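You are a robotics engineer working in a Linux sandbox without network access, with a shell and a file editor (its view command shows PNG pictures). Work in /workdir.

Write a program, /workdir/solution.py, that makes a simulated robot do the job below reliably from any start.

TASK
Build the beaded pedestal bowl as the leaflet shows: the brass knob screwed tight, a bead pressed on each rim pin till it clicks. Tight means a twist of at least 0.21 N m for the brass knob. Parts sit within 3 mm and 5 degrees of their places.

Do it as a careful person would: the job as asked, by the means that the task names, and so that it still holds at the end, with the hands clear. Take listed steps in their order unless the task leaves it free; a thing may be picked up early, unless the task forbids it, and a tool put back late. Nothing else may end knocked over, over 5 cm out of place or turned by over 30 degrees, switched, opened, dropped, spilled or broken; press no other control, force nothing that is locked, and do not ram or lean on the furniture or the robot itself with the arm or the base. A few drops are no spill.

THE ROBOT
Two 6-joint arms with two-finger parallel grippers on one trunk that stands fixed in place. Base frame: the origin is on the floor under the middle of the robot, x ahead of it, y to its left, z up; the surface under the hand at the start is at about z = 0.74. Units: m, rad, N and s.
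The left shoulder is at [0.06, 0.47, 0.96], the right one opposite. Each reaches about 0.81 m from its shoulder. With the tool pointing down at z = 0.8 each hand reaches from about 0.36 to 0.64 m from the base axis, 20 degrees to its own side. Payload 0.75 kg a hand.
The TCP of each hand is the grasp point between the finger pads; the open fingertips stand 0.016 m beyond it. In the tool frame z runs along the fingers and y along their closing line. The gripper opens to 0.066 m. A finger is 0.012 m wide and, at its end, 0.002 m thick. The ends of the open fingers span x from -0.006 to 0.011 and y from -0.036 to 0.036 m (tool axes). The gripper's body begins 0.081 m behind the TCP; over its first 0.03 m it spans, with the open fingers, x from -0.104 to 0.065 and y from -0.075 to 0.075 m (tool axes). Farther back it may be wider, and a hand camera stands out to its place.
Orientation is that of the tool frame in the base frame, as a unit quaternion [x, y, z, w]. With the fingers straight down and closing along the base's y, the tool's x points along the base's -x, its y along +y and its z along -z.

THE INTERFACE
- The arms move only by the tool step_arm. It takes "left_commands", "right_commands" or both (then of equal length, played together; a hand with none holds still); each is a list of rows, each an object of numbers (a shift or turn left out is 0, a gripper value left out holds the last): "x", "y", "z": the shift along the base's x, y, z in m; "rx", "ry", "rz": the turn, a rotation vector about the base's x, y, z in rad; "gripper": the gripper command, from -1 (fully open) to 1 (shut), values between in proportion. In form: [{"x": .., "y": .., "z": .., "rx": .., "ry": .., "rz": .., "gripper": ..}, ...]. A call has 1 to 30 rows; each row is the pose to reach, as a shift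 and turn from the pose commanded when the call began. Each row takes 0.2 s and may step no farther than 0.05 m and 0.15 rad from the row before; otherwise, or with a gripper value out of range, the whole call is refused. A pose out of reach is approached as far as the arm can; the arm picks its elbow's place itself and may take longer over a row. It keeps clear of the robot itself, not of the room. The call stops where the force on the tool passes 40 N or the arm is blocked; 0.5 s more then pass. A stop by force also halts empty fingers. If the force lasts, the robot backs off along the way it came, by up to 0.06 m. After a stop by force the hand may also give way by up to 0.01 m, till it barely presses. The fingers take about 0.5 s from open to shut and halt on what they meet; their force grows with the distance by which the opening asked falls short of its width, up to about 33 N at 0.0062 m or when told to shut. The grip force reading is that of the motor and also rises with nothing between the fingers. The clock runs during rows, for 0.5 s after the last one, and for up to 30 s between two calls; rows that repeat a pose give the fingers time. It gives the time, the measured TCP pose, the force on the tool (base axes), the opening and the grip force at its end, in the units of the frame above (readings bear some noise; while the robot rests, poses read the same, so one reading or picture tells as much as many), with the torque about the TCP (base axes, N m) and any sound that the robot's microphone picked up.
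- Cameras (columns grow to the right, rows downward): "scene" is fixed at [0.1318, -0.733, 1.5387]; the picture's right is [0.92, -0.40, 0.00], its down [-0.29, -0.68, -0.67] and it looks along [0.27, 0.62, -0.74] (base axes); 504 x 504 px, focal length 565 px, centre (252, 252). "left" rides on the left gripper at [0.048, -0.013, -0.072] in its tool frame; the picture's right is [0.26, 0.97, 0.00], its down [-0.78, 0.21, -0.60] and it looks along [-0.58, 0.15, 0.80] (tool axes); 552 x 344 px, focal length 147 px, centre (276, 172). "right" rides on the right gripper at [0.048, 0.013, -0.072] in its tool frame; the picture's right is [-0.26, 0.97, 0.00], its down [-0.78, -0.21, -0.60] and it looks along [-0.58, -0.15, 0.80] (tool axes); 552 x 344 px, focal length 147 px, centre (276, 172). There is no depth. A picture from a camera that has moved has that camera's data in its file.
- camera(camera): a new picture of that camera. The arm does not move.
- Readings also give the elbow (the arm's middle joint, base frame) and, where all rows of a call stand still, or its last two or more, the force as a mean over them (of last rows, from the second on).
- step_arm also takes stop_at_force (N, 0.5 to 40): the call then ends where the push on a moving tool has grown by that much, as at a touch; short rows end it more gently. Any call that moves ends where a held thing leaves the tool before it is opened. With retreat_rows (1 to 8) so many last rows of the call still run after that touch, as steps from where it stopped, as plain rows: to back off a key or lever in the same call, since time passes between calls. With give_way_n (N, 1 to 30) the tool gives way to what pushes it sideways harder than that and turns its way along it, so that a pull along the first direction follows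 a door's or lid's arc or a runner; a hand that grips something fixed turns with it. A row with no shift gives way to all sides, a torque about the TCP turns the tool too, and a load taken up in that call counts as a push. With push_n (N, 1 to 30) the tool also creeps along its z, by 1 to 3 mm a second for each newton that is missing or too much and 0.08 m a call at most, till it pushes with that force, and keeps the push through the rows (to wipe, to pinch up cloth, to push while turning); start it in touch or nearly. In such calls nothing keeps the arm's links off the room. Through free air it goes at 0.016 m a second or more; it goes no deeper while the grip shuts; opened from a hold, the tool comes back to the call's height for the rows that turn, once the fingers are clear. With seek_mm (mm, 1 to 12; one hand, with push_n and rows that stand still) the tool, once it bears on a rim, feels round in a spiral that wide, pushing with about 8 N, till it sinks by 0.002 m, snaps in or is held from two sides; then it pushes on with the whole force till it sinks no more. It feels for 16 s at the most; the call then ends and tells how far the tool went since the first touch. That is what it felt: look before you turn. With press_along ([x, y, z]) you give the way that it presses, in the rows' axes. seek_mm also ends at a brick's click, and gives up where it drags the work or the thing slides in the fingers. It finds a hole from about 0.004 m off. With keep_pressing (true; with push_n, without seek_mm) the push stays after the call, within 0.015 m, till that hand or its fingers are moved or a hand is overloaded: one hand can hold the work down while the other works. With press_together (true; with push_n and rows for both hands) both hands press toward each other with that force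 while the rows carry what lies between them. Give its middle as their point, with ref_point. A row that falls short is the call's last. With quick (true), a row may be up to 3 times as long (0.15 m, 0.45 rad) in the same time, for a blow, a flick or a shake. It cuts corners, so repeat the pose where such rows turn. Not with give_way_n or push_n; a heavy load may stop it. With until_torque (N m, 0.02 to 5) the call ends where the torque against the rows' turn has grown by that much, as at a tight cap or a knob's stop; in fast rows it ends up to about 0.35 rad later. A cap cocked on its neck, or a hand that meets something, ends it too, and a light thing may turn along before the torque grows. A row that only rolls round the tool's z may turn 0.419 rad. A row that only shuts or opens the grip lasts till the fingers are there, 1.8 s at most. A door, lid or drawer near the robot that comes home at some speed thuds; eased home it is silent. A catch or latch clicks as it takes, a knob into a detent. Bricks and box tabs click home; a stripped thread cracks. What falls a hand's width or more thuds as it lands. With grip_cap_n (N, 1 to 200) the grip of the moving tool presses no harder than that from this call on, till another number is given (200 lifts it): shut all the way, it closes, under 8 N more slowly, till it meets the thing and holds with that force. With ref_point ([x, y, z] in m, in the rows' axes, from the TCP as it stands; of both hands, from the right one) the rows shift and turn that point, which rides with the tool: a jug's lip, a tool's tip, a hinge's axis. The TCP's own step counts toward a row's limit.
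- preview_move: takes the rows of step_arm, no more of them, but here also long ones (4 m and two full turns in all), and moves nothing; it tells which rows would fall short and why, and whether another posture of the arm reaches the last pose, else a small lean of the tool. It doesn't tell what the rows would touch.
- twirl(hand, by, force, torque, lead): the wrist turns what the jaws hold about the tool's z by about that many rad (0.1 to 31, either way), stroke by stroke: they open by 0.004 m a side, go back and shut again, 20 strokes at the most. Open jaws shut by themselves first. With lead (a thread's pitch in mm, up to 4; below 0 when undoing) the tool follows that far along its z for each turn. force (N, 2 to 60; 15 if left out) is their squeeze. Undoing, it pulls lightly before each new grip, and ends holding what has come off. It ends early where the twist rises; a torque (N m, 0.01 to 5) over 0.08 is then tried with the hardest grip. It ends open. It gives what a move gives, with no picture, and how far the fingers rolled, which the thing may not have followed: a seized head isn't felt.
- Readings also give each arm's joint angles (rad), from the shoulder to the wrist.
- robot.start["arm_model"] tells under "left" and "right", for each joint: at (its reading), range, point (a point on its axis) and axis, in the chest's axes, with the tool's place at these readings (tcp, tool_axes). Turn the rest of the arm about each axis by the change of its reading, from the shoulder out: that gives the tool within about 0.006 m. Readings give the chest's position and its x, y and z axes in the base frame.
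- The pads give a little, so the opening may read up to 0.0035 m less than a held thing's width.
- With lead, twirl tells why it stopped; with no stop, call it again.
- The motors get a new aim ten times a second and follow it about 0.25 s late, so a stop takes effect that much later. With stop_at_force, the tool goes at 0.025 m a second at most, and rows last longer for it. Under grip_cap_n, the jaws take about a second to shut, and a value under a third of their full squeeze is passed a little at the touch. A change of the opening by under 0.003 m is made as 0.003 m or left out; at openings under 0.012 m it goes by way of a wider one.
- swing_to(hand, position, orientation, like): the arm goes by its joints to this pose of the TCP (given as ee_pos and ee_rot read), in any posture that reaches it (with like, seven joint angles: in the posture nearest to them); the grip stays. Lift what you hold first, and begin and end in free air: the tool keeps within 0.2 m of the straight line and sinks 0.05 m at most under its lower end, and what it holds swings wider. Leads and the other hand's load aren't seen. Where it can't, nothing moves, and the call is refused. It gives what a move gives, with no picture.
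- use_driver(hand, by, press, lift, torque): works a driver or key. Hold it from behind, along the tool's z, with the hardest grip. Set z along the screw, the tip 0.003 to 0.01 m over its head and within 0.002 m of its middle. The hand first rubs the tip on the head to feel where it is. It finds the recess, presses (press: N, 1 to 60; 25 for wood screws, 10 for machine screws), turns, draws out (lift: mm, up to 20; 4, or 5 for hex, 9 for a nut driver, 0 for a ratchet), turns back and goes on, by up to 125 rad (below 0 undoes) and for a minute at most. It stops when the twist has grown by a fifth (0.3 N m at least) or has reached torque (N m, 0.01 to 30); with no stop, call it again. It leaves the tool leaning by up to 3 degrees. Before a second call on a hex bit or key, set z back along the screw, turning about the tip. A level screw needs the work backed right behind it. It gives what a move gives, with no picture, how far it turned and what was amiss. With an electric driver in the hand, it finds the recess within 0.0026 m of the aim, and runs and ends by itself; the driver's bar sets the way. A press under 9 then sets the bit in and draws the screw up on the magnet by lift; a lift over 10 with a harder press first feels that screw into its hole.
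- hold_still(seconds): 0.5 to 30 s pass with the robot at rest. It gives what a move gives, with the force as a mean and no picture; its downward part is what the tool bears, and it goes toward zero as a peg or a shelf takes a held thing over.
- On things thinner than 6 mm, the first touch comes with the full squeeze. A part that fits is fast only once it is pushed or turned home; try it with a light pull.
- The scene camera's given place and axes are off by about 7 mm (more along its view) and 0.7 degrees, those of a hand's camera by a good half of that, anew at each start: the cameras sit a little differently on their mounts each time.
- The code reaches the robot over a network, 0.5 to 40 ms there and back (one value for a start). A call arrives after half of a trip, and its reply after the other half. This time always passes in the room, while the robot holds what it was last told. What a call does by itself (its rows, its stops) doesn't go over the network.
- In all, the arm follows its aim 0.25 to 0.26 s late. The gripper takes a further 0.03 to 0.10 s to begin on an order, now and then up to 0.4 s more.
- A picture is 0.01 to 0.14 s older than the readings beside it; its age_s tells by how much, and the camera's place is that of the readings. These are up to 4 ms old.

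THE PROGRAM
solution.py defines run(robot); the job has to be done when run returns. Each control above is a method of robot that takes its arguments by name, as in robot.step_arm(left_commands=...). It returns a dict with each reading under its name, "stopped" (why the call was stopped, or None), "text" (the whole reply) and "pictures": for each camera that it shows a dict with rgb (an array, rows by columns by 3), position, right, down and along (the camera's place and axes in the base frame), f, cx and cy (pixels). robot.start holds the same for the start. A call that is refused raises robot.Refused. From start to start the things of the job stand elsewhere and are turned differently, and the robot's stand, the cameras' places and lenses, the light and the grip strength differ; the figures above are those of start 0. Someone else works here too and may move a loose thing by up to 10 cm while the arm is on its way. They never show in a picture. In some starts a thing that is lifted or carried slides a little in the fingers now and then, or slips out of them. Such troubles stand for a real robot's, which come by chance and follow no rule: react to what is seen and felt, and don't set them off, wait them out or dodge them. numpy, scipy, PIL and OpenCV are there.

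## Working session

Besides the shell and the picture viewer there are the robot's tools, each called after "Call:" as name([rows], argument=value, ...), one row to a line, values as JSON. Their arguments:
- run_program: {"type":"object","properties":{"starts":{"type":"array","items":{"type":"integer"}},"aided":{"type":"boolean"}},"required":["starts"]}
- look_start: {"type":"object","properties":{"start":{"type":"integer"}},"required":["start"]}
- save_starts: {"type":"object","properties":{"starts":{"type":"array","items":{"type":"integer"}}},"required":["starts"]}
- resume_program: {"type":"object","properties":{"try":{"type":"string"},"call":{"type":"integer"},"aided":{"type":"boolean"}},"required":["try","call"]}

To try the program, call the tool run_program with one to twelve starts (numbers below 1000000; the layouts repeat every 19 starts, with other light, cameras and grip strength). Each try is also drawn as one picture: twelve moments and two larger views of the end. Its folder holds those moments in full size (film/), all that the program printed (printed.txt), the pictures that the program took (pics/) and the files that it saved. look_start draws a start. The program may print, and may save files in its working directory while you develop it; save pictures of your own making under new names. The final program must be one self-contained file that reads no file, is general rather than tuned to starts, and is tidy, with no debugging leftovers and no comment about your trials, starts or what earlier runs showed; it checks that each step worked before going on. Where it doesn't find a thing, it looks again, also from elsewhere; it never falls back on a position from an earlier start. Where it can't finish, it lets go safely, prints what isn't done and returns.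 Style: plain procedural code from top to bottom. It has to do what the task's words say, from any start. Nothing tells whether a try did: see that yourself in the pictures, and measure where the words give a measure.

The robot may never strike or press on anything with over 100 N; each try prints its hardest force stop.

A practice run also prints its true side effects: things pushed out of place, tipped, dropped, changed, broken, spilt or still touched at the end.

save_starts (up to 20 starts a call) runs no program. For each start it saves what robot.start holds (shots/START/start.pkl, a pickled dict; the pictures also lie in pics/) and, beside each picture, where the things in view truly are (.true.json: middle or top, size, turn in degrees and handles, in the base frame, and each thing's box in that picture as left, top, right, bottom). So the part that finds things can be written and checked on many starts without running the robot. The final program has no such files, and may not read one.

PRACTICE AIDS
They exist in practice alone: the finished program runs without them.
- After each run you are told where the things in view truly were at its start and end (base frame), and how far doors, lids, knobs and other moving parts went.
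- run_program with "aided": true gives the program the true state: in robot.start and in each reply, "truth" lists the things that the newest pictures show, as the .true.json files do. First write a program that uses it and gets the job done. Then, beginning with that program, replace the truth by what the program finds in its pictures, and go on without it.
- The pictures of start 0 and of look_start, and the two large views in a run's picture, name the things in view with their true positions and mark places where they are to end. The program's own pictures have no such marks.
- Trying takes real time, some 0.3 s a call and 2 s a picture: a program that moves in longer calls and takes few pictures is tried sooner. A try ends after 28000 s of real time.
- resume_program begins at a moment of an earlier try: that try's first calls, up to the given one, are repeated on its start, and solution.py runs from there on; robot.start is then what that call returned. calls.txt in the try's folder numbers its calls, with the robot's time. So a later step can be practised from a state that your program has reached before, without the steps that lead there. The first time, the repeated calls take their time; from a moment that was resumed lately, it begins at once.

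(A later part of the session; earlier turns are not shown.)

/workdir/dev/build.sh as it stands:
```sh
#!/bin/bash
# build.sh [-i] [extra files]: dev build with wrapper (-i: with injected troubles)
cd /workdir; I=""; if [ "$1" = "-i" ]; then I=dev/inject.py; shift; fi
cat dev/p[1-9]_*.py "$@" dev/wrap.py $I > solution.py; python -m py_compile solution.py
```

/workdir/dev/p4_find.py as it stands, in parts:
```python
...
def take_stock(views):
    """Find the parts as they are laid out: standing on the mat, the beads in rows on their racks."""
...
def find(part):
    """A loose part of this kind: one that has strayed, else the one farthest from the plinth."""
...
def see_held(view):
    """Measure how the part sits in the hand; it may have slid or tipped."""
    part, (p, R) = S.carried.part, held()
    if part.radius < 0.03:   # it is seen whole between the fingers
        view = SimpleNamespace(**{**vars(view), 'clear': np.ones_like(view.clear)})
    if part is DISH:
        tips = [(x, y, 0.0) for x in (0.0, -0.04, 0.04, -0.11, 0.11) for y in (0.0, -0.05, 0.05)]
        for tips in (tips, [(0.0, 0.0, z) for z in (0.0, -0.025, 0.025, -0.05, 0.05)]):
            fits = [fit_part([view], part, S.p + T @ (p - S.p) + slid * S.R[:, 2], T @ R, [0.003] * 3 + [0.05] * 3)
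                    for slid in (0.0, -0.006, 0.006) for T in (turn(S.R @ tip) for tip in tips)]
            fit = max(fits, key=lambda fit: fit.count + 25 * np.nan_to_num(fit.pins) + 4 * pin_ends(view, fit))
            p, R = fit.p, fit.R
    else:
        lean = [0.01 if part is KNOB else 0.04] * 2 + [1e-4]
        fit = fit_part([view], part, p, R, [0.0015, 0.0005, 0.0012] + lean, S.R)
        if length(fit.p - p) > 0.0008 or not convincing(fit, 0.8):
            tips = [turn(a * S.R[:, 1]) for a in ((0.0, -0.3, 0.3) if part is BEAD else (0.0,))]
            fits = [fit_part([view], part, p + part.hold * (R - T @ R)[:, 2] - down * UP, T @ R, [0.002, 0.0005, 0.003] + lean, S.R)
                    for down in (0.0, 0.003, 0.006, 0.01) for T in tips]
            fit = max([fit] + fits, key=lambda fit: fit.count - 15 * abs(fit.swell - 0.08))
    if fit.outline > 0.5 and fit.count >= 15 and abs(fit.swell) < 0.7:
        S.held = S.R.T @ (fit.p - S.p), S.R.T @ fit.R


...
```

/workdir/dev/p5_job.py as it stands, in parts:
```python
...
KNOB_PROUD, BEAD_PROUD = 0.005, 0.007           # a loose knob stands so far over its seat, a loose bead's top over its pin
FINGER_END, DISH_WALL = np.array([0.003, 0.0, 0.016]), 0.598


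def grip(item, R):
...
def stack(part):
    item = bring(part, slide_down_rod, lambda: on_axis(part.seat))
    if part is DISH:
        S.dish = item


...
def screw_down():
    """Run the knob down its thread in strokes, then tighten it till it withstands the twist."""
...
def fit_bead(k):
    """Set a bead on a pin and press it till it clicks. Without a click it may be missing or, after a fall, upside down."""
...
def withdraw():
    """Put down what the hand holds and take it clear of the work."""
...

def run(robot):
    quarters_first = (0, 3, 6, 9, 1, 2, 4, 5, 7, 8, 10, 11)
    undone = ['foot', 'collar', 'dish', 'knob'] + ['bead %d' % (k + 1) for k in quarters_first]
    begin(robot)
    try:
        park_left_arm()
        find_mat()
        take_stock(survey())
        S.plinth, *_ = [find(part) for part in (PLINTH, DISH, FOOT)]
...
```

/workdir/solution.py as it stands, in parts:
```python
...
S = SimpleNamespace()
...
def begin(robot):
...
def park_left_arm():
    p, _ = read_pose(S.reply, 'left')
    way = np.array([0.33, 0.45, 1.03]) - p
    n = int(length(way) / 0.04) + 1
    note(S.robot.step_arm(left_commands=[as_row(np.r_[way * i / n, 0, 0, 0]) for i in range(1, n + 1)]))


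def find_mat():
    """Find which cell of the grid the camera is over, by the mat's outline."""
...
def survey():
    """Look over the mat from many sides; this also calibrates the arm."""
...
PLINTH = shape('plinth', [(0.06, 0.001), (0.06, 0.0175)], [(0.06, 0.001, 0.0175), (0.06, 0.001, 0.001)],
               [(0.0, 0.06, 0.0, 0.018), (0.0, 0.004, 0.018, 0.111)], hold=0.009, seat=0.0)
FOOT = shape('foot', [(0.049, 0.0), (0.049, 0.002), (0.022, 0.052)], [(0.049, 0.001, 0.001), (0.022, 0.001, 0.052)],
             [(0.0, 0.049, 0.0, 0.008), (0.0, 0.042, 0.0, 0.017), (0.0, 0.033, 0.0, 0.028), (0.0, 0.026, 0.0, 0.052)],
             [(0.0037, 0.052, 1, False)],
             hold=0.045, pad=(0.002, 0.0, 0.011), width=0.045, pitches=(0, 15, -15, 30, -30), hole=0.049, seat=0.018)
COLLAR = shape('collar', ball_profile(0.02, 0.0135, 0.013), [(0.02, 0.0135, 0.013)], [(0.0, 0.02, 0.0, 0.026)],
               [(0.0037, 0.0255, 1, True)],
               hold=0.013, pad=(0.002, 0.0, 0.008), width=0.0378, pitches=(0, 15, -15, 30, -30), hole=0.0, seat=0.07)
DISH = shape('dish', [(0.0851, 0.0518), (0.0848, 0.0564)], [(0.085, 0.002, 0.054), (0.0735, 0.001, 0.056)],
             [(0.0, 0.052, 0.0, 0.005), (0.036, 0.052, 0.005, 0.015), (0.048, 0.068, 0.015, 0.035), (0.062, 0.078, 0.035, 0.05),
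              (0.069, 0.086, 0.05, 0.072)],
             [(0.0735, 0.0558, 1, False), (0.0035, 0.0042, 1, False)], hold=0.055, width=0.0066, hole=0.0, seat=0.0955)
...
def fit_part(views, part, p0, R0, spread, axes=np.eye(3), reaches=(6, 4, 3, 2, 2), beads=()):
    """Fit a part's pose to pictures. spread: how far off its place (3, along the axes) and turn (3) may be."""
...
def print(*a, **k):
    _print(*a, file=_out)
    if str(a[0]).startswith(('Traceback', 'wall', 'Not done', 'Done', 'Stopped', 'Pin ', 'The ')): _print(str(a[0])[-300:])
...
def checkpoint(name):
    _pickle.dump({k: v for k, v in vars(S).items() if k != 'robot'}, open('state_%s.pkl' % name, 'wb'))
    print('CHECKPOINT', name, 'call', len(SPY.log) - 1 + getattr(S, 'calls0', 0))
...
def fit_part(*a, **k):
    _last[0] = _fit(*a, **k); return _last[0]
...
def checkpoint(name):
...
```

```bash
cd /workdir/dev; python - <<'E'
s=open('p4_find.py').read()
old=s[s.index("        tips = [(x, y, 0.0) for x in (0.0, -0.04"):s.index("            fits = [fit_part([view], part, S.p + T @ (p - S.p) + slid")]
new='''        for tips in ([(x, y, 0.0) for x in (0.0, -0.04, 0.04, -0.11, 0.11) for y in (0.0, -0.05, 0.05)],
                     [(0.0, 0.0, z) for z in (0.0, -0.025, 0.025, -0.05, 0.05)]):
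'''
s=s.replace(old,new)
open('p4_find.py','w').write(s)
s=open('p5_job.py').read()
old=s[s.index("def run(robot):"):]
new='''def fit_beads(undone):
    """Fill the pins, every third one first; a pin that gave trouble is tried once more at the end."""
    for k in 2 * PIN_ORDER:
        name = 'bead %d' % (k + 1)
        if name in undone:
            try:
                fit_bead(k)
                undone.remove(name)
            except Trouble as trouble:
                print('Pin %d: %s.' % (k + 1, trouble))
                withdraw()
            checkpoint('bead%d' % k)


def run(robot):
    undone = ['foot', 'collar', 'dish', 'knob'] + ['bead %d' % (k + 1) for k in range(12)]
    begin(robot)
    try:
        park_left_arm()
        find_mat()
        take_stock(survey())
        S.plinth, *_ = [find(part) for part in (PLINTH, DISH, FOOT)]
        S.plinth.placed = True
        checkpoint('stock')
        for part in (FOOT, COLLAR, DISH):
            stack(part)
            undone.remove(part.name)
        checkpoint('dish')
        screw_down()
        undone.remove('knob')
        checkpoint('knob')
        fit_beads(undone)
    except (Trouble, robot.Refused) as trouble:
        print('Stopped: %s.' % trouble)
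    withdraw()
    print('Not done: ' + ', '.join(undone) if undone else 'Done.')
'''
s=s.replace(old,new)
s=s.replace("FINGER_END, DISH_WALL = np.array([0.003, 0.0, 0.016]), 0.598\n","FINGER_END, DISH_WALL = np.array([0.003, 0.0, 0.016]), 0.598\nPIN_ORDER = (0, 3, 6, 9, 1, 2, 4, 5, 7, 8, 10, 11)\n")
open('p5_job.py','w').write(s)
E
sed -n '/^def see_held/,/^def marker/p' p4_find.py; cd ..; dev/build.sh; tail -3 solution.py | cut -c1-100
```

```text
def see_held(view):
    """Measure how the part sits in the hand; it may have slid or tipped."""
    part, (p, R) = S.carried.part, held()
    if part.radius < 0.03:   # it is seen whole between the fingers
        view = SimpleNamespace(**{**vars(view), 'clear': np.ones_like(view.clear)})
    if part is DISH:
        for tips in ([(x, y, 0.0) for x in (0.0, -0.04, 0.04, -0.11, 0.11) for y in (0.0, -0.05, 0.05)],
                     [(0.0, 0.0, z) for z in (0.0, -0.025, 0.025, -0.05, 0.05)]):
            fits = [fit_part([view], part, S.p + T @ (p - S.p) + slid * S.R[:, 2], T @ R, [0.003] * 3 + [0.05] * 3)
                    for slid in (0.0, -0.006, 0.006) for T in (turn(S.R @ tip) for tip in tips)]
            fit = max(fits, key=lambda fit: fit.count + 25 * np.nan_to_num(fit.pins) + 4 * pin_ends(view, fit))
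            p, R = fit.p, fit.R
    else:
        lean = [0.01 if part is KNOB else 0.04] * 2 + [1e-4]
        fit = fit_part([view], part, p, R, [0.0015, 0.0005, 0.0012] + lean, S.R)
        if length(fit.p - p) > 0.0008 or not convincing(fit, 0.8):
            tips = [turn(a * S.R[:, 1]) for a in ((0.0, -0.3, 0.3) if part is BEAD else (0.0,))]
            fits = [fit_part([view], part, p + part.hold * (R - T @ R)[:, 2] - down * UP, T @ R, [0.002, 0.0005, 0.003] + lean, S.R)
                    for down in (0.0, 0.003, 0.006, 0.01) for T in tips]
            fit = max([fit] + fits, key=lambda fit: fit.count - 15 * abs(fit.swell - 0.08))
    if fit.outline > 0.5 and fit.count >= 15 and abs(fit.swell) < 0.7:
        S.held = S.R.T @ (fit.p - S.p), S.R.T @ fit.R


def marker():
def truth(tag='', names=('plinth', 'dish', 'knob')):
    r = S.robot.camera(camera='scene')
    print('   ', tag, ' | '.join('%s %s y%s t%s' % (t['name'].split()[-1], np.round(np.array(t['cent
```

Call:
run_program(starts=[100,101,102,103,104,105,106,107,108,109,110,111])

```text
start 100: the program ran to its end; ended at 1064 s after 677 calls; force stops 0; side effects: none; picture: runs/041_start100/film.png
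truly, at the start (base frame, m): marble plinth middle [0.453, -0.147, 0.801], turned -90.0 degrees; flared foot middle [0.318, -0.022, 0.772], turned -90.0 degrees; wooden collar middle [0.303, -0.117, 0.759], turned -90.0 degrees; fluted dish middle [0.453, 0.108, 0.781], turned -90.0 degrees; brass knob middle [0.303, -0.197, 0.756], turned -90.0 degrees; rim bead middle [0.313, -0.287, 0.766], turned -90.0 degrees; rim bead middle [0.313, -0.339, 0.766], turned -90.0 degrees; rim bead middle [0.313, -0.391, 0.766], turned -90.0 degrees; rim bead middle [0.313, -0.443, 0.766], turned -90.0 degrees; rim bead middle [0.383, -0.287, 0.766], turned -90.0 degrees; rim bead middle [0.383, -0.339, 0.766], turned -90.0 degrees; rim bead middle [0.383, -0.391, 0.766], turned -90.0 degrees; rim bead middle [0.383, -0.443, 0.766], turned -90.0 degrees; rim bead middle [0.453, -0.287, 0.766], turned -90.0 degrees; rim bead middle [0.453, -0.339, 0.766], turned -90.0 degrees; rim bead middle [0.453, -0.391, 0.766], turned -90.0 degrees
truly, at the end (base frame, m): marble plinth middle [0.452, -0.148, 0.801], turned -92.0 degrees; flared foot middle [0.452, -0.148, 0.79], turned -92.0 degrees; wooden collar middle [0.452, -0.148, 0.829], turned -92.0 degrees; fluted dish middle [0.453, -0.148, 0.877], turned -93.0 degrees; brass knob middle [0.452, -0.148, 0.856], turned -66.0 degrees; rim bead middle [0.382, -0.184, 0.909], turned -91.0 degrees; rim bead middle [0.417, -0.078, 0.909], turned 150.0 degrees; rim bead middle [0.448, -0.227, 0.909], turned -91.0 degrees; rim bead middle [0.532, -0.153, 0.909], turned -154.0 degrees; rim bead middle [0.488, -0.219, 0.909], turned -58.0 degrees; rim bead middle [0.387, -0.105, 0.909], turned -120.0 degrees; rim bead middle [0.523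, -0.113, 0.909], turned -108.0 degrees; rim bead middle [0.457, -0.069, 0.909], turned -136.0 degrees; rim bead middle [0.519, -0.192, 0.909], turned -135.0 degrees; rim bead middle [0.409, -0.214, 0.909], turned -31.0 degrees; rim bead middle [0.496, -0.082, 0.909], turned 178.0 degrees
Done.
wall 1559 cpu 71

start 101: the program ran to its end; ended at 1218 s after 763 calls; force stops 1, the hardest at 46 N; side effects: none; picture: runs/041_start101/film.png
truly, at the start (base frame, m): marble plinth middle [0.453, -0.147, 0.801], turned -90.0 degrees; flared foot middle [0.318, -0.022, 0.772], turned -90.0 degrees; wooden collar middle [0.303, -0.117, 0.759], turned -90.0 degrees; fluted dish middle [0.453, 0.108, 0.781], turned -90.0 degrees; brass knob middle [0.303, -0.197, 0.756], turned -90.0 degrees; rim bead middle [0.313, -0.287, 0.766], turned -90.0 degrees; rim bead middle [0.313, -0.339, 0.766], turned -90.0 degrees; rim bead middle [0.313, -0.391, 0.766], turned -90.0 degrees; rim bead middle [0.313, -0.443, 0.766], turned -90.0 degrees; rim bead middle [0.383, -0.287, 0.766], turned -90.0 degrees; rim bead middle [0.383, -0.339, 0.766], turned -90.0 degrees; rim bead middle [0.383, -0.391, 0.766], turned -90.0 degrees; rim bead middle [0.383, -0.443, 0.766], turned -90.0 degrees; rim bead middle [0.453, -0.287, 0.766], turned -90.0 degrees; rim bead middle [0.453, -0.339, 0.766], turned -90.0 degrees; rim bead middle [0.453, -0.391, 0.766], turned -90.0 degrees
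truly, at the end (base frame, m): marble plinth middle [0.453, -0.148, 0.801], turned -95.0 degrees; flared foot middle [0.453, -0.147, 0.79], turned -95.0 degrees; fluted dish middle [0.453, -0.148, 0.877], turned -95.0 degrees; brass knob middle [0.453, -0.148, 0.856], turned -70.0 degrees; rim bead middle [0.382, -0.181, 0.909], turned -89.0 degrees; rim bead middle [0.421, -0.077, 0.909], turned 151.0 degrees; rim bead middle [0.446, -0.227, 0.909], turned -92.0 degrees; rim bead middle [0.532, -0.156, 0.909], turned -159.0 degrees; rim bead middle [0.486, -0.22, 0.909], turned -60.0 degrees; rim bead middle [0.389, -0.103, 0.909], turned -118.0 degrees; rim bead middle [0.525, -0.116, 0.909], turned -120.0 degrees; rim bead middle [0.461, -0.07, 0.909], turned -135.0 degrees; rim bead middle [0.518, -0.194, 0.909], turned -137.0 degrees; rim bead middle [0.408, -0.213, 0.909], turned -45.0 degrees; rim bead middle [0.499, -0.084, 0.909], turned 170.0 degrees; rim bead middle [0.375, -0.141, 0.909], turned -92.0 degrees
Done.
wall 1731 cpu 79

start 102: the program ran to its end; ended at 1013 s after 627 calls; force stops 0; side effects: none; picture: runs/041_start102/film.png
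truly, at the start (base frame, m): marble plinth middle [0.456, -0.136, 0.801], turned -90.0 degrees; flared foot middle [0.321, -0.012, 0.772], turned -90.0 degrees; wooden collar middle [0.306, -0.107, 0.759], turned -90.0 degrees; fluted dish middle [0.455, 0.119, 0.781], turned -90.0 degrees; brass knob middle [0.307, -0.187, 0.756], turned -90.0 degrees; rim bead middle [0.317, -0.277, 0.766], turned -90.0 degrees; rim bead middle [0.317, -0.329, 0.766], turned -90.0 degrees; rim bead middle [0.317, -0.381, 0.766], turned -90.0 degrees; rim bead middle [0.318, -0.433, 0.766], turned -90.0 degrees; rim bead middle [0.387, -0.276, 0.766], turned -90.0 degrees; rim bead middle [0.387, -0.328, 0.766], turned -90.0 degrees; rim bead middle [0.387, -0.38, 0.766], turned -90.0 degrees; rim bead middle [0.388, -0.432, 0.766], turned -90.0 degrees; rim bead middle [0.457, -0.276, 0.766], turned -90.0 degrees; rim bead middle [0.457, -0.328, 0.766], turned -90.0 degrees; rim bead middle [0.457, -0.38, 0.766], turned -90.0 degrees
truly, at the end (base frame, m): marble plinth middle [0.455, -0.139, 0.801], turned -90.0 degrees; flared foot middle [0.455, -0.138, 0.79], turned -89.0 degrees; wooden collar middle [0.455, -0.139, 0.829], turned -90.0 degrees; fluted dish middle [0.454, -0.139, 0.877], turned -89.0 degrees; brass knob middle [0.455, -0.139, 0.856], turned -64.0 degrees; rim bead middle [0.386, -0.179, 0.909], turned -91.0 degrees; rim bead middle [0.414, -0.071, 0.909], turned 148.0 degrees; rim bead middle [0.455, -0.218, 0.909], turned -91.0 degrees; rim bead middle [0.533, -0.138, 0.909], turned -166.0 degrees; rim bead middle [0.495, -0.207, 0.909], turned 167.0 degrees; rim bead middle [0.386, -0.1, 0.909], turned -122.0 degrees; rim bead middle [0.523,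 -0.099, 0.909], turned -106.0 degrees; rim bead middle [0.454, -0.06, 0.909], turned -151.0 degrees; rim bead middle [0.523, -0.177, 0.909], turned -103.0 degrees; rim bead middle [0.416, -0.207, 0.909], turned -31.0 degrees; rim bead middle [0.493, -0.07, 0.909], turned -163.0 degrees
Done.
wall 1509 cpu 73

start 103: the program ran to its end; ended at 1090 s after 674 calls; force stops 0; side effects: none; picture: runs/041_start103/film.png
truly, at the start (base frame, m): marble plinth middle [0.444, -0.169, 0.801], turned -87.0 degrees; flared foot middle [0.303, -0.051, 0.772], turned -87.0 degrees; wooden collar middle [0.293, -0.146, 0.759], turned -87.0 degrees; fluted dish middle [0.432, 0.086, 0.781], turned -87.0 degrees; brass knob middle [0.296, -0.226, 0.756], turned -87.0 degrees; rim bead middle [0.311, -0.316, 0.766], turned -87.0 degrees; rim bead middle [0.313, -0.367, 0.766], turned -87.0 degrees; rim bead middle [0.316, -0.419, 0.766], turned -87.0 degrees; rim bead middle [0.318, -0.471, 0.766], turned -87.0 degrees; rim bead middle [0.381, -0.312, 0.766], turned -87.0 degrees; rim bead middle [0.383, -0.364, 0.766], turned -87.0 degrees; rim bead middle [0.386, -0.416, 0.766], turned -87.0 degrees; rim bead middle [0.388, -0.468, 0.766], turned -87.0 degrees; rim bead middle [0.451, -0.309, 0.766], turned -87.0 degrees; rim bead middle [0.453, -0.361, 0.766], turned -87.0 degrees; rim bead middle [0.456, -0.413, 0.766], turned -87.0 degrees
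truly, at the end (base frame, m): marble plinth middle [0.442, -0.171, 0.801], turned -88.0 degrees; flared foot middle [0.442, -0.171, 0.79], turned -88.0 degrees; wooden collar middle [0.442, -0.171, 0.829], turned -88.0 degrees; fluted dish middle [0.443, -0.171, 0.877], turned -87.0 degrees; brass knob middle [0.442, -0.171, 0.856], turned -78.0 degrees; rim bead middle [0.376, -0.214, 0.909], turned -86.0 degrees; rim bead middle [0.4, -0.105, 0.909], turned 167.0 degrees; rim bead middle [0.446, -0.25, 0.909], turned -88.0 degrees; rim bead middle [0.521, -0.168, 0.909], turned -146.0 degrees; rim bead middle [0.485, -0.238, 0.909], turned -56.0 degrees; rim bead middle [0.372, -0.135, 0.909], turned -100.0 degrees; rim bead middle [0.509, -0.129, 0.909], turned -103.0 degrees; rim bead middle [0.439, -0.092, 0.909], turned -103.0 degrees; rim bead middle [0.513, -0.207, 0.909], turned -113.0 degrees; rim bead middle [0.406, -0.241, 0.909], turned -25.0 degrees; rim bead middle [0.479, -0.101, 0.909], turned -163.0 degrees
Done.
wall 1510 cpu 71

start 104: the program ran to its end; ended at 1004 s after 626 calls; force stops 0; side effects: none; picture: runs/041_start104/film.png
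truly, at the start (base frame, m): marble plinth middle [0.453, -0.147, 0.801], turned -90.0 degrees; flared foot middle [0.318, -0.022, 0.772], turned -90.0 degrees; wooden collar middle [0.303, -0.117, 0.759], turned -90.0 degrees; fluted dish middle [0.453, 0.108, 0.781], turned -90.0 degrees; brass knob middle [0.303, -0.197, 0.756], turned -90.0 degrees; rim bead middle [0.313, -0.287, 0.766], turned -90.0 degrees; rim bead middle [0.313, -0.339, 0.766], turned -90.0 degrees; rim bead middle [0.313, -0.391, 0.766], turned -90.0 degrees; rim bead middle [0.313, -0.443, 0.766], turned -90.0 degrees; rim bead middle [0.383, -0.287, 0.766], turned -90.0 degrees; rim bead middle [0.383, -0.339, 0.766], turned -90.0 degrees; rim bead middle [0.383, -0.391, 0.766], turned -90.0 degrees; rim bead middle [0.383, -0.443, 0.766], turned -90.0 degrees; rim bead middle [0.453, -0.287, 0.766], turned -90.0 degrees; rim bead middle [0.453, -0.339, 0.766], turned -90.0 degrees; rim bead middle [0.453, -0.391, 0.766], turned -90.0 degrees
truly, at the end (base frame, m): marble plinth middle [0.453, -0.151, 0.801], turned -92.0 degrees; flared foot middle [0.454, -0.15, 0.79], turned -92.0 degrees; wooden collar middle [0.454, -0.15, 0.829], turned -92.0 degrees; fluted dish middle [0.453, -0.15, 0.877], turned -92.0 degrees; brass knob middle [0.453, -0.151, 0.856], turned -68.0 degrees; rim bead middle [0.383, -0.187, 0.909], turned -91.0 degrees; rim bead middle [0.416, -0.08, 0.909], turned 148.0 degrees; rim bead middle [0.532, -0.153, 0.909], turned -145.0 degrees; rim bead middle [0.49, -0.22, 0.909], turned -76.0 degrees; rim bead middle [0.386, -0.108, 0.909], turned -99.0 degrees; rim bead middle [0.523, -0.113, 0.909], turned -102.0 degrees; rim bead middle [0.456, -0.071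, 0.909], turned -136.0 degrees; rim bead middle [0.495, -0.083, 0.909], turned -179.0 degrees; rim bead middle [0.374, -0.147, 0.909], turned -88.0 degrees; bowl project board middle [0.402, -0.147, 0.751], turned -90.0 degrees
Done.
wall 1503 cpu 67

start 105: the program ran to its end; ended at 1088 s after 667 calls; force stops 0; side effects: none; picture: runs/041_start105/film.png
truly, at the start (base frame, m): marble plinth middle [0.453, -0.147, 0.801], turned -90.0 degrees; flared foot middle [0.318, -0.022, 0.772], turned -90.0 degrees; wooden collar middle [0.303, -0.117, 0.759], turned -90.0 degrees; fluted dish middle [0.453, 0.108, 0.781], turned -90.0 degrees; brass knob middle [0.303, -0.197, 0.756], turned -90.0 degrees; rim bead middle [0.313, -0.287, 0.766], turned -90.0 degrees; rim bead middle [0.313, -0.339, 0.766], turned -90.0 degrees; rim bead middle [0.313, -0.391, 0.766], turned -90.0 degrees; rim bead middle [0.313, -0.443, 0.766], turned -90.0 degrees; rim bead middle [0.383, -0.287, 0.766], turned -90.0 degrees; rim bead middle [0.383, -0.339, 0.766], turned -90.0 degrees; rim bead middle [0.383, -0.391, 0.766], turned -90.0 degrees; rim bead middle [0.383, -0.443, 0.766], turned -90.0 degrees; rim bead middle [0.453, -0.287, 0.766], turned -90.0 degrees; rim bead middle [0.453, -0.339, 0.766], turned -90.0 degrees; rim bead middle [0.453, -0.391, 0.766], turned -90.0 degrees
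truly, at the end (base frame, m): marble plinth middle [0.452, -0.149, 0.801], turned -91.0 degrees; flared foot middle [0.452, -0.148, 0.79], turned -91.0 degrees; wooden collar middle [0.452, -0.148, 0.829], turned -92.0 degrees; fluted dish middle [0.452, -0.148, 0.877], turned -91.0 degrees; brass knob middle [0.452, -0.149, 0.856], turned -65.0 degrees; rim bead middle [0.383, -0.186, 0.909], turned -92.0 degrees; rim bead middle [0.415, -0.079, 0.909], turned -148.0 degrees; rim bead middle [0.45, -0.227, 0.909], turned -92.0 degrees; rim bead middle [0.531, -0.15, 0.909], turned -142.0 degrees; rim bead middle [0.49, -0.218, 0.909], turned -60.0 degrees; rim bead middle [0.385, -0.107, 0.909], turned -121.0 degrees; rim bead middle [0.455, -0.069, 0.909], turned -139.0 degrees; rim bead middle [0.52, -0.19, 0.909], turned -104.0 degrees; rim bead middle [0.411, -0.216, 0.909], turned -34.0 degrees; rim bead middle [0.494, -0.081, 0.909], turned 165.0 degrees; rim bead middle [0.373, -0.146, 0.909], turned -90.0 degrees
Done.
wall 1556 cpu 70

start 106: the program ran to its end; ended at 1050 s after 659 calls; force stops 0; side effects: none; picture: runs/041_start106/film.png
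truly, at the start (base frame, m): marble plinth middle [0.453, -0.147, 0.801], turned -90.0 degrees; flared foot middle [0.318, -0.022, 0.772], turned -90.0 degrees; wooden collar middle [0.303, -0.117, 0.759], turned -90.0 degrees; fluted dish middle [0.453, 0.108, 0.781], turned -90.0 degrees; brass knob middle [0.303, -0.197, 0.756], turned -90.0 degrees; rim bead middle [0.313, -0.287, 0.766], turned -90.0 degrees; rim bead middle [0.313, -0.339, 0.766], turned -90.0 degrees; rim bead middle [0.313, -0.391, 0.766], turned -90.0 degrees; rim bead middle [0.313, -0.443, 0.766], turned -90.0 degrees; rim bead middle [0.383, -0.287, 0.766], turned -90.0 degrees; rim bead middle [0.383, -0.339, 0.766], turned -90.0 degrees; rim bead middle [0.383, -0.391, 0.766], turned -90.0 degrees; rim bead middle [0.383, -0.443, 0.766], turned -90.0 degrees; rim bead middle [0.453, -0.287, 0.766], turned -90.0 degrees; rim bead middle [0.453, -0.339, 0.766], turned -90.0 degrees; rim bead middle [0.453, -0.391, 0.766], turned -90.0 degrees
truly, at the end (base frame, m): marble plinth middle [0.453, -0.149, 0.801], turned -89.0 degrees; flared foot middle [0.453, -0.149, 0.79], turned -89.0 degrees; wooden collar middle [0.454, -0.15, 0.829], turned -92.0 degrees; fluted dish middle [0.454, -0.149, 0.877], turned -89.0 degrees; brass knob middle [0.453, -0.149, 0.856], turned -65.0 degrees; rim bead middle [0.386, -0.19, 0.909], turned -92.0 degrees; rim bead middle [0.414, -0.081, 0.909], turned -151.0 degrees; rim bead middle [0.455, -0.228, 0.909], turned -92.0 degrees; rim bead middle [0.533, -0.148, 0.909], turned -165.0 degrees; rim bead middle [0.495, -0.217, 0.909], turned -75.0 degrees; rim bead middle [0.385, -0.111, 0.909], turned -115.0 degrees; rim bead middle [0.522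, -0.109, 0.909], turned -106.0 degrees; rim bead middle [0.453, -0.07, 0.909], turned -135.0 degrees; rim bead middle [0.523, -0.188, 0.909], turned -136.0 degrees; rim bead middle [0.416, -0.218, 0.909], turned -30.0 degrees; rim bead middle [0.493, -0.08, 0.909], turned 180.0 degrees
Done.
wall 1520 cpu 69

start 107: the program ran to its end; ended at 1025 s after 633 calls; force stops 0; side effects: none; picture: runs/041_start107/film.png
truly, at the start (base frame, m): marble plinth middle [0.453, -0.147, 0.801], turned -90.0 degrees; flared foot middle [0.318, -0.022, 0.772], turned -90.0 degrees; wooden collar middle [0.303, -0.117, 0.759], turned -90.0 degrees; fluted dish middle [0.453, 0.108, 0.781], turned -90.0 degrees; brass knob middle [0.303, -0.197, 0.756], turned -90.0 degrees; rim bead middle [0.313, -0.287, 0.766], turned -90.0 degrees; rim bead middle [0.313, -0.339, 0.766], turned -90.0 degrees; rim bead middle [0.313, -0.391, 0.766], turned -90.0 degrees; rim bead middle [0.313, -0.443, 0.766], turned -90.0 degrees; rim bead middle [0.383, -0.287, 0.766], turned -90.0 degrees; rim bead middle [0.383, -0.339, 0.766], turned -90.0 degrees; rim bead middle [0.383, -0.391, 0.766], turned -90.0 degrees; rim bead middle [0.383, -0.443, 0.766], turned -90.0 degrees; rim bead middle [0.453, -0.287, 0.766], turned -90.0 degrees; rim bead middle [0.453, -0.339, 0.766], turned -90.0 degrees; rim bead middle [0.453, -0.391, 0.766], turned -90.0 degrees
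truly, at the end (base frame, m): marble plinth middle [0.453, -0.148, 0.801], turned -91.0 degrees; flared foot middle [0.453, -0.148, 0.79], turned -91.0 degrees; wooden collar middle [0.453, -0.148, 0.829], turned -91.0 degrees; fluted dish middle [0.453, -0.148, 0.877], turned -91.0 degrees; brass knob middle [0.453, -0.148, 0.856], turned -66.0 degrees; rim bead middle [0.384, -0.186, 0.909], turned -92.0 degrees; rim bead middle [0.414, -0.079, 0.909], turned 151.0 degrees; rim bead middle [0.452, -0.227, 0.909], turned -91.0 degrees; rim bead middle [0.532, -0.148, 0.909], turned -150.0 degrees; rim bead middle [0.492, -0.216, 0.909], turned -75.0 degrees; rim bead middle [0.385, -0.107, 0.909], turned -120.0 degrees; rim bead middle [0.522, -0.109, 0.909], turned -120.0 degrees; rim bead middle [0.454, -0.069, 0.909], turned -121.0 degrees; rim bead middle [0.521, -0.188, 0.909], turned -121.0 degrees; rim bead middle [0.413, -0.216, 0.909], turned -47.0 degrees; rim bead middle [0.493, -0.079, 0.909], turned 165.0 degrees
Done.
wall 1560 cpu 67

start 108: the program ran to its end; ended at 987 s after 613 calls; force stops 0; side effects: none; picture: runs/041_start108/film.png
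truly, at the start (base frame, m): marble plinth middle [0.453, -0.147, 0.801], turned -90.0 degrees; flared foot middle [0.318, -0.022, 0.772], turned -90.0 degrees; wooden collar middle [0.303, -0.117, 0.759], turned -90.0 degrees; fluted dish middle [0.453, 0.108, 0.781], turned -90.0 degrees; brass knob middle [0.303, -0.197, 0.756], turned -90.0 degrees; rim bead middle [0.313, -0.287, 0.766], turned -90.0 degrees; rim bead middle [0.313, -0.339, 0.766], turned -90.0 degrees; rim bead middle [0.313, -0.391, 0.766], turned -90.0 degrees; rim bead middle [0.313, -0.443, 0.766], turned -90.0 degrees; rim bead middle [0.383, -0.287, 0.766], turned -90.0 degrees; rim bead middle [0.383, -0.339, 0.766], turned -90.0 degrees; rim bead middle [0.383, -0.391, 0.766], turned -90.0 degrees; rim bead middle [0.383, -0.443, 0.766], turned -90.0 degrees; rim bead middle [0.453, -0.339, 0.766], turned -90.0 degrees; rim bead middle [0.453, -0.391, 0.766], turned -90.0 degrees; rim bead middle [0.453, -0.443, 0.766], turned -90.0 degrees
truly, at the end (base frame, m): marble plinth middle [0.452, -0.148, 0.801], turned -91.0 degrees; flared foot middle [0.452, -0.148, 0.79], turned -92.0 degrees; wooden collar middle [0.452, -0.148, 0.829], turned -86.0 degrees; fluted dish middle [0.452, -0.148, 0.877], turned -92.0 degrees; brass knob middle [0.452, -0.148, 0.856], turned -69.0 degrees; rim bead middle [0.382, -0.185, 0.909], turned -90.0 degrees; rim bead middle [0.415, -0.079, 0.909], turned 134.0 degrees; rim bead middle [0.449, -0.227, 0.909], turned -89.0 degrees; rim bead middle [0.531, -0.151, 0.909], turned -150.0 degrees; rim bead middle [0.489, -0.218, 0.909], turned -75.0 degrees; rim bead middle [0.385, -0.106, 0.909], turned -120.0 degrees; rim bead middle [0.522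, -0.111, 0.909], turned -119.0 degrees; rim bead middle [0.455, -0.069, 0.909], turned -136.0 degrees; rim bead middle [0.519, -0.19, 0.909], turned -135.0 degrees; rim bead middle [0.41, -0.215, 0.909], turned -32.0 degrees; rim bead middle [0.494, -0.081, 0.909], turned 167.0 degrees
Done.
wall 1451 cpu 74

start 109: the program ran to its end; ended at 1003 s after 629 calls; force stops 0; side effects: none; picture: runs/041_start109/film.png
truly, at the start (base frame, m): marble plinth middle [0.453, -0.147, 0.801], turned -90.0 degrees; flared foot middle [0.318, -0.022, 0.772], turned -90.0 degrees; wooden collar middle [0.303, -0.117, 0.759], turned -90.0 degrees; fluted dish middle [0.453, 0.108, 0.781], turned -90.0 degrees; brass knob middle [0.303, -0.197, 0.756], turned -90.0 degrees; rim bead middle [0.313, -0.287, 0.766], turned -90.0 degrees; rim bead middle [0.313, -0.339, 0.766], turned -90.0 degrees; rim bead middle [0.313, -0.391, 0.766], turned -90.0 degrees; rim bead middle [0.313, -0.443, 0.766], turned -90.0 degrees; rim bead middle [0.383, -0.287, 0.766], turned -90.0 degrees; rim bead middle [0.383, -0.339, 0.766], turned -90.0 degrees; rim bead middle [0.383, -0.391, 0.766], turned -90.0 degrees; rim bead middle [0.383, -0.443, 0.766], turned -90.0 degrees; rim bead middle [0.453, -0.287, 0.766], turned -90.0 degrees; rim bead middle [0.453, -0.339, 0.766], turned -90.0 degrees; rim bead middle [0.453, -0.391, 0.766], turned -90.0 degrees
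truly, at the end (base frame, m): marble plinth middle [0.452, -0.15, 0.801], turned -90.0 degrees; flared foot middle [0.452, -0.149, 0.79], turned -90.0 degrees; wooden collar middle [0.452, -0.149, 0.829], turned -90.0 degrees; fluted dish middle [0.453, -0.149, 0.877], turned -90.0 degrees; brass knob middle [0.452, -0.15, 0.856], turned -67.0 degrees; rim bead middle [0.384, -0.188, 0.909], turned -91.0 degrees; rim bead middle [0.413, -0.081, 0.909], turned -151.0 degrees; rim bead middle [0.452, -0.228, 0.909], turned -90.0 degrees; rim bead middle [0.532, -0.15, 0.909], turned -164.0 degrees; rim bead middle [0.492, -0.218, 0.909], turned -60.0 degrees; rim bead middle [0.384, -0.109, 0.909], turned -120.0 degrees; rim bead middle [0.521, -0.11, 0.909], turned -103.0 degrees; rim bead middle [0.453, -0.07, 0.909], turned -116.0 degrees; rim bead middle [0.521, -0.189, 0.909], turned -121.0 degrees; rim bead middle [0.413, -0.217, 0.909], turned -30.0 degrees; rim bead middle [0.492, -0.081, 0.909], turned -179.0 degrees
Done.
wall 1494 cpu 69

start 110: the program ran to its end; ended at 1073 s after 665 calls; force stops 0; side effects: none; picture: runs/041_start110/film.png
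truly, at the start (base frame, m): marble plinth middle [0.455, -0.15, 0.801], turned -90.0 degrees; flared foot middle [0.32, -0.025, 0.772], turned -90.0 degrees; wooden collar middle [0.305, -0.12, 0.759], turned -90.0 degrees; fluted dish middle [0.456, 0.105, 0.781], turned -90.0 degrees; brass knob middle [0.305, -0.2, 0.756], turned -90.0 degrees; rim bead middle [0.314, -0.29, 0.766], turned -90.0 degrees; rim bead middle [0.314, -0.342, 0.766], turned -90.0 degrees; rim bead middle [0.314, -0.394, 0.766], turned -90.0 degrees; rim bead middle [0.313, -0.446, 0.766], turned -90.0 degrees; rim bead middle [0.384, -0.29, 0.766], turned -90.0 degrees; rim bead middle [0.384, -0.342, 0.766], turned -90.0 degrees; rim bead middle [0.384, -0.394, 0.766], turned -90.0 degrees; rim bead middle [0.383, -0.446, 0.766], turned -90.0 degrees; rim bead middle [0.454, -0.29, 0.766], turned -90.0 degrees; rim bead middle [0.454, -0.342, 0.766], turned -90.0 degrees; rim bead middle [0.454, -0.394, 0.766], turned -90.0 degrees
truly, at the end (base frame, m): marble plinth middle [0.454, -0.152, 0.801], turned -91.0 degrees; flared foot middle [0.455, -0.152, 0.79], turned -91.0 degrees; wooden collar middle [0.454, -0.152, 0.829], turned -92.0 degrees; fluted dish middle [0.454, -0.152, 0.877], turned -92.0 degrees; brass knob middle [0.454, -0.152, 0.856], turned -67.0 degrees; rim bead middle [0.384, -0.189, 0.909], turned -88.0 degrees; rim bead middle [0.417, -0.082, 0.909], turned 150.0 degrees; rim bead middle [0.451, -0.231, 0.909], turned -91.0 degrees; rim bead middle [0.533, -0.155, 0.909], turned -152.0 degrees; rim bead middle [0.491, -0.222, 0.909], turned -77.0 degrees; rim bead middle [0.387, -0.11, 0.909], turned -121.0 degrees; rim bead middle [0.524, -0.115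, 0.909], turned -105.0 degrees; rim bead middle [0.457, -0.073, 0.909], turned -137.0 degrees; rim bead middle [0.521, -0.194, 0.909], turned -120.0 degrees; rim bead middle [0.412, -0.219, 0.909], turned -31.0 degrees; rim bead middle [0.496, -0.085, 0.909], turned 179.0 degrees
Done.
wall 1591 cpu 75

start 111: the program ran to its end; ended at 985 s after 611 calls; force stops 0; side effects: none; picture: runs/041_start111/film.png
truly, at the start (base frame, m): marble plinth middle [0.457, -0.158, 0.801], turned -90.0 degrees; flared foot middle [0.322, -0.032, 0.772], turned -90.0 degrees; wooden collar middle [0.307, -0.127, 0.759], turned -90.0 degrees; fluted dish middle [0.458, 0.097, 0.781], turned -90.0 degrees; brass knob middle [0.307, -0.207, 0.756], turned -90.0 degrees; rim bead middle [0.316, -0.297, 0.766], turned -90.0 degrees; rim bead middle [0.316, -0.349, 0.766], turned -90.0 degrees; rim bead middle [0.316, -0.401, 0.766], turned -90.0 degrees; rim bead middle [0.315, -0.453, 0.766], turned -90.0 degrees; rim bead middle [0.386, -0.297, 0.766], turned -90.0 degrees; rim bead middle [0.386, -0.349, 0.766], turned -90.0 degrees; rim bead middle [0.386, -0.401, 0.766], turned -90.0 degrees; rim bead middle [0.385, -0.453, 0.766], turned -90.0 degrees; rim bead middle [0.456, -0.298, 0.766], turned -90.0 degrees; rim bead middle [0.456, -0.35, 0.766], turned -90.0 degrees; rim bead middle [0.456, -0.402, 0.766], turned -90.0 degrees
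truly, at the end (base frame, m): marble plinth middle [0.457, -0.159, 0.801], turned -91.0 degrees; flared foot middle [0.456, -0.16, 0.79], turned -91.0 degrees; wooden collar middle [0.457, -0.159, 0.829], turned -90.0 degrees; fluted dish middle [0.457, -0.16, 0.877], turned -90.0 degrees; brass knob middle [0.457, -0.159, 0.856], turned -66.0 degrees; rim bead middle [0.389, -0.199, 0.909], turned -90.0 degrees; rim bead middle [0.418, -0.091, 0.909], turned -150.0 degrees; rim bead middle [0.457, -0.239, 0.909], turned -90.0 degrees; rim bead middle [0.536, -0.16, 0.909], turned -149.0 degrees; rim bead middle [0.497, -0.228, 0.909], turned -61.0 degrees; rim bead middle [0.389, -0.12, 0.909], turned -106.0 degrees; rim bead middle [0.526, -0.12, 0.909], turned -103.0 degrees; rim bead middle [0.458, -0.081, 0.909], turned -135.0 degrees; rim bead middle [0.526, -0.199, 0.909], turned -137.0 degrees; rim bead middle [0.418, -0.228, 0.909], turned -31.0 degrees; rim bead middle [0.497, -0.091, 0.909], turned -179.0 degrees
Done.
wall 1525 cpu 71
```

```bash
cd /workdir; mkdir -p dev/bak041; cp dev/p[1-5]_*.py dev/bak041/; python dev/sum.py 041 | cut -c1-220
```

```text
== 041_start100
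  foot d[2.6 0.1 2.9] T[-0.3 -0. -7.9]
  bead d[0.4 0.2 0.8] T[ -0.5 -0.2 -11.5]
  snaps [11.7, 10.1, 17.7, 10.3, 10.3, 15.0, 9.1, 19.4, 15.1, 16.5, 22.8, 4.6] withstands ['0.26', '0.29'] ['wall 1559']
== 041_start101
  !! stopped in row 15 (right hand): the force on the tool passed its limit at 46 N (the readings are from after the stop); the commanded pose is now the measured one None tcp [51.8  2.8 88.9] w 45.4 F [3.4, 2.9, -5.6] S
  slide_down_rod False foot off [-135.1  124.8  -18. ] #52
  plan_rest tcp [-90. 147.  55.] lean [ 0. -0.] tilt 1 #52
  places_round foot [-90. 144.   0.] -> [[-91, 143, 0]] #66
  fit_any_way 3 views centre [-90.3 143.2  44.8] axis [-0.    0.01  1.  ] sw -0.23 out 1.00 ring 1.00 pins nan n 264 #74
  search [('foot', array([-90.3, 143.2,  45. ]), array([0., 0., 1.]))] #74
  collar d[0.2 0.2 2.3] T[ 0.2 -0.2 -7.1]
  slide_down_rod False collar off [-150.1   29.9  -70. ] #127
  plan_rest tcp [-71.  49.  18.] lean [-0.  1.] tilt 2 #127
  places_round collar [-72.  50.   0.] -> [[-73, 49, 0]] #141
  fit_any_way 3 views centre [-72.9  49.6  13.3] axis [-0.01 -0.01  1.  ] sw -0.13 out 0.99 ring 1.00 pins nan n 262 #152
  search [('collar', array([-72.9,  49.6,  13. ]), array([0., 0., 1.]))] #152
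  snaps [18.7, 24.2, 18.7, 14.7, 17.2, 12.0, 9.4, 12.1, 25.2, 12.3, 14.0, 10.1] withstands ['0.32'] ['wall 1731']
== 041_start102
  foot d[0.4 0.3 4. ] T[ 0.4 -0.2 -5.4]
  collar d[0.2 2.5 0.6] T[-0.1 0.9 -5.5]
  dish d[0.3 0.3 0.8] T[-0.7 0.8 -5.1]
  bead d[0.3 0.3 1. ] T[ 1.2 1.4 -6.9]
  bead d[0.4 0.2 0.8] T[ -0.2 -0.7 -11.2]
  bead d[0.2 0.2 0.8] T[ -0.7 -0.6 -10.3]
  snaps [13.2, 19.3, 22.1, 8.9, 10.2, 18.1, 11.8, 10.6, 28.2, 19.6, 23.1, 8.7] withstands ['0.31'] ['wall 1509']
== 041_start103
  confirm foot False p [-79.8 121.1   0. ] tilt [0. 0.] sw 0.06 out 0.21 ring 0.19 pins nan n 18 #27
  places_round foot [-85. 125.   0.] -> [[-29, 91, 0]] #36
  fit_any_way 3 views centre [-27.4  91.7  44.8] axis [ 0. -0.  1.] sw -0.15 out 1.00 ring 1.00 pins nan n 264 #45
  search [('foot', array([-27.4,  91.7,  45. ]), array([0., 0., 1.]))] #45
  bead d[0.4 0.4 0.6] F[ 1.7 0.9 -5.4] T[ -0.3 -0.9 -11. ]
  snaps [11.9, 13.9, 10.8, 16.7, 8.8, 12.7, 13.6, 20.6, 11.6, 21.5, 14.4, 18.6] withstands ['0.37'] ['wall 1510']
== 041_start104
  collar d[0.6 0.1 0.4] F[-0.4 -0.5 -2.8] T[-0.6 -0.7 -6.8]
  bead d[0.4 0.1 0.9] T[-0.7 -0.1 -8.6]
  snaps [14.7, 18.0, 18.2, 19.3, 8.6, 20.3, 17.6, 14.4, 10.7, 20.0, 17.8, 9.3] withstands ['0.33'] ['wall 1503']
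== 041_start105
  collar d[0.4 0.  1. ] T[ 0. -0.3 -5.1]
  dish d[0.5 0.3 0.9] T[-1.2 0.5 -6.4]
  bead d[0.9 0.6 0.6] T[ -0.6 -0.7 -12.5]
  bead d[0.7 0.1 1.1] T[ -0.6 -0.2 -11.2]
  bead d[1.1 0.2 0.3] T[-0.5 -0.4 -8.9]
  bead d[0.5 0.1 0.8] T[ -0.9 -0.6 -12.5]
  snaps [13.0, 14.8, 12.8, 15.8, 17.2, 6.2, 14.4, 11.9, 14.2, 11.8, 13.5, 22.4] withstands ['0.34'] ['wall 1556']
== 041_start106
  collar d[0.2 0.1 0.2] F[-0.4 -0.1 -2.8] T[-0.2 -0.2 -6. ]
  bead d[0.7 0.1 1.1] T[ -0.2 -0. -14.4]
  snaps [20.0, 19.2, 11.3, 11.8, 12.9, 11.3, 8.8, 8.8, 14.4, 8.3, 16.7, 23.2] withstands ['0.39'] ['wall 1520']
== 041_start107
  bead d[0.5 0.1 1.1] F[ 1.2 1.5 -3.7] T[ -0.4 -0.1 -10.4]
  bead d[0.2 0.1 0.8] T[ -0.6 -0. -13.2]
  snaps [15.2, 18.8, 12.1, 16.7, 10.2, 9.9, 18.0, 21.7, 15.4, 13.5, 15.1, 21.4] withstands ['0.40'] ['wall 1560']
== 041_start108
  foot d[0.1 0.2 3.3] T[-0.3 0.1 -5.1]
  snaps [9.0, 15.4, 15.0, 19.2, 18.4, 11.0, 9.4, 9.1, 9.5, 22.5, 21.5, 16.4] withstands ['0.33'] ['wall 1451']
== 041_start109
  foot d[0.3 0.1 0.9] T[-0.2 -0.3 -8.1]
  dish d[0.2 0.3 1. ] T[-0.1 0.1 -4.2]
  bead d[3.  0.2 1.3] F[ 0.4 3. -5.9] T[ 0.3 1.2 -7.7]
  bead d[0.7 0.2 1.3] T[-0.3 -0.7 -8.4]
  snaps [13.4, 20.7, 16.3, 18.3, 14.8, 15.2, 11.2, 15.6, 9.8, 19.3, 13.3, 14.5] withstands ['0.36'] ['wall 1494']
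== 041_start110
  bead d[0.7 0.5 1.4] T[ -0.4 0.3 -14.5]
  snaps [15.7, 17.7, 19.1, 21.2, 19.7, 12.5, 17.1, 22.4, 19.1, 16.0, 17.3, 19.5] withstands ['0.38'] ['wall 1591']
== 041_start111
  bead d[0.5 0.  0.9] T[ -0.3 -0.2 -10.9]
  bead d[0.2 0.2 0.8] T[ 0.9 0.3 -11.5]
  snaps [-0.5, 14.8, 17.7, 29.4, 12.9, 27.6, 10.5, 10.4, 14.3, 20.8, 22.1, 19.9] withstands ['0.35'] ['wall 1525']
```

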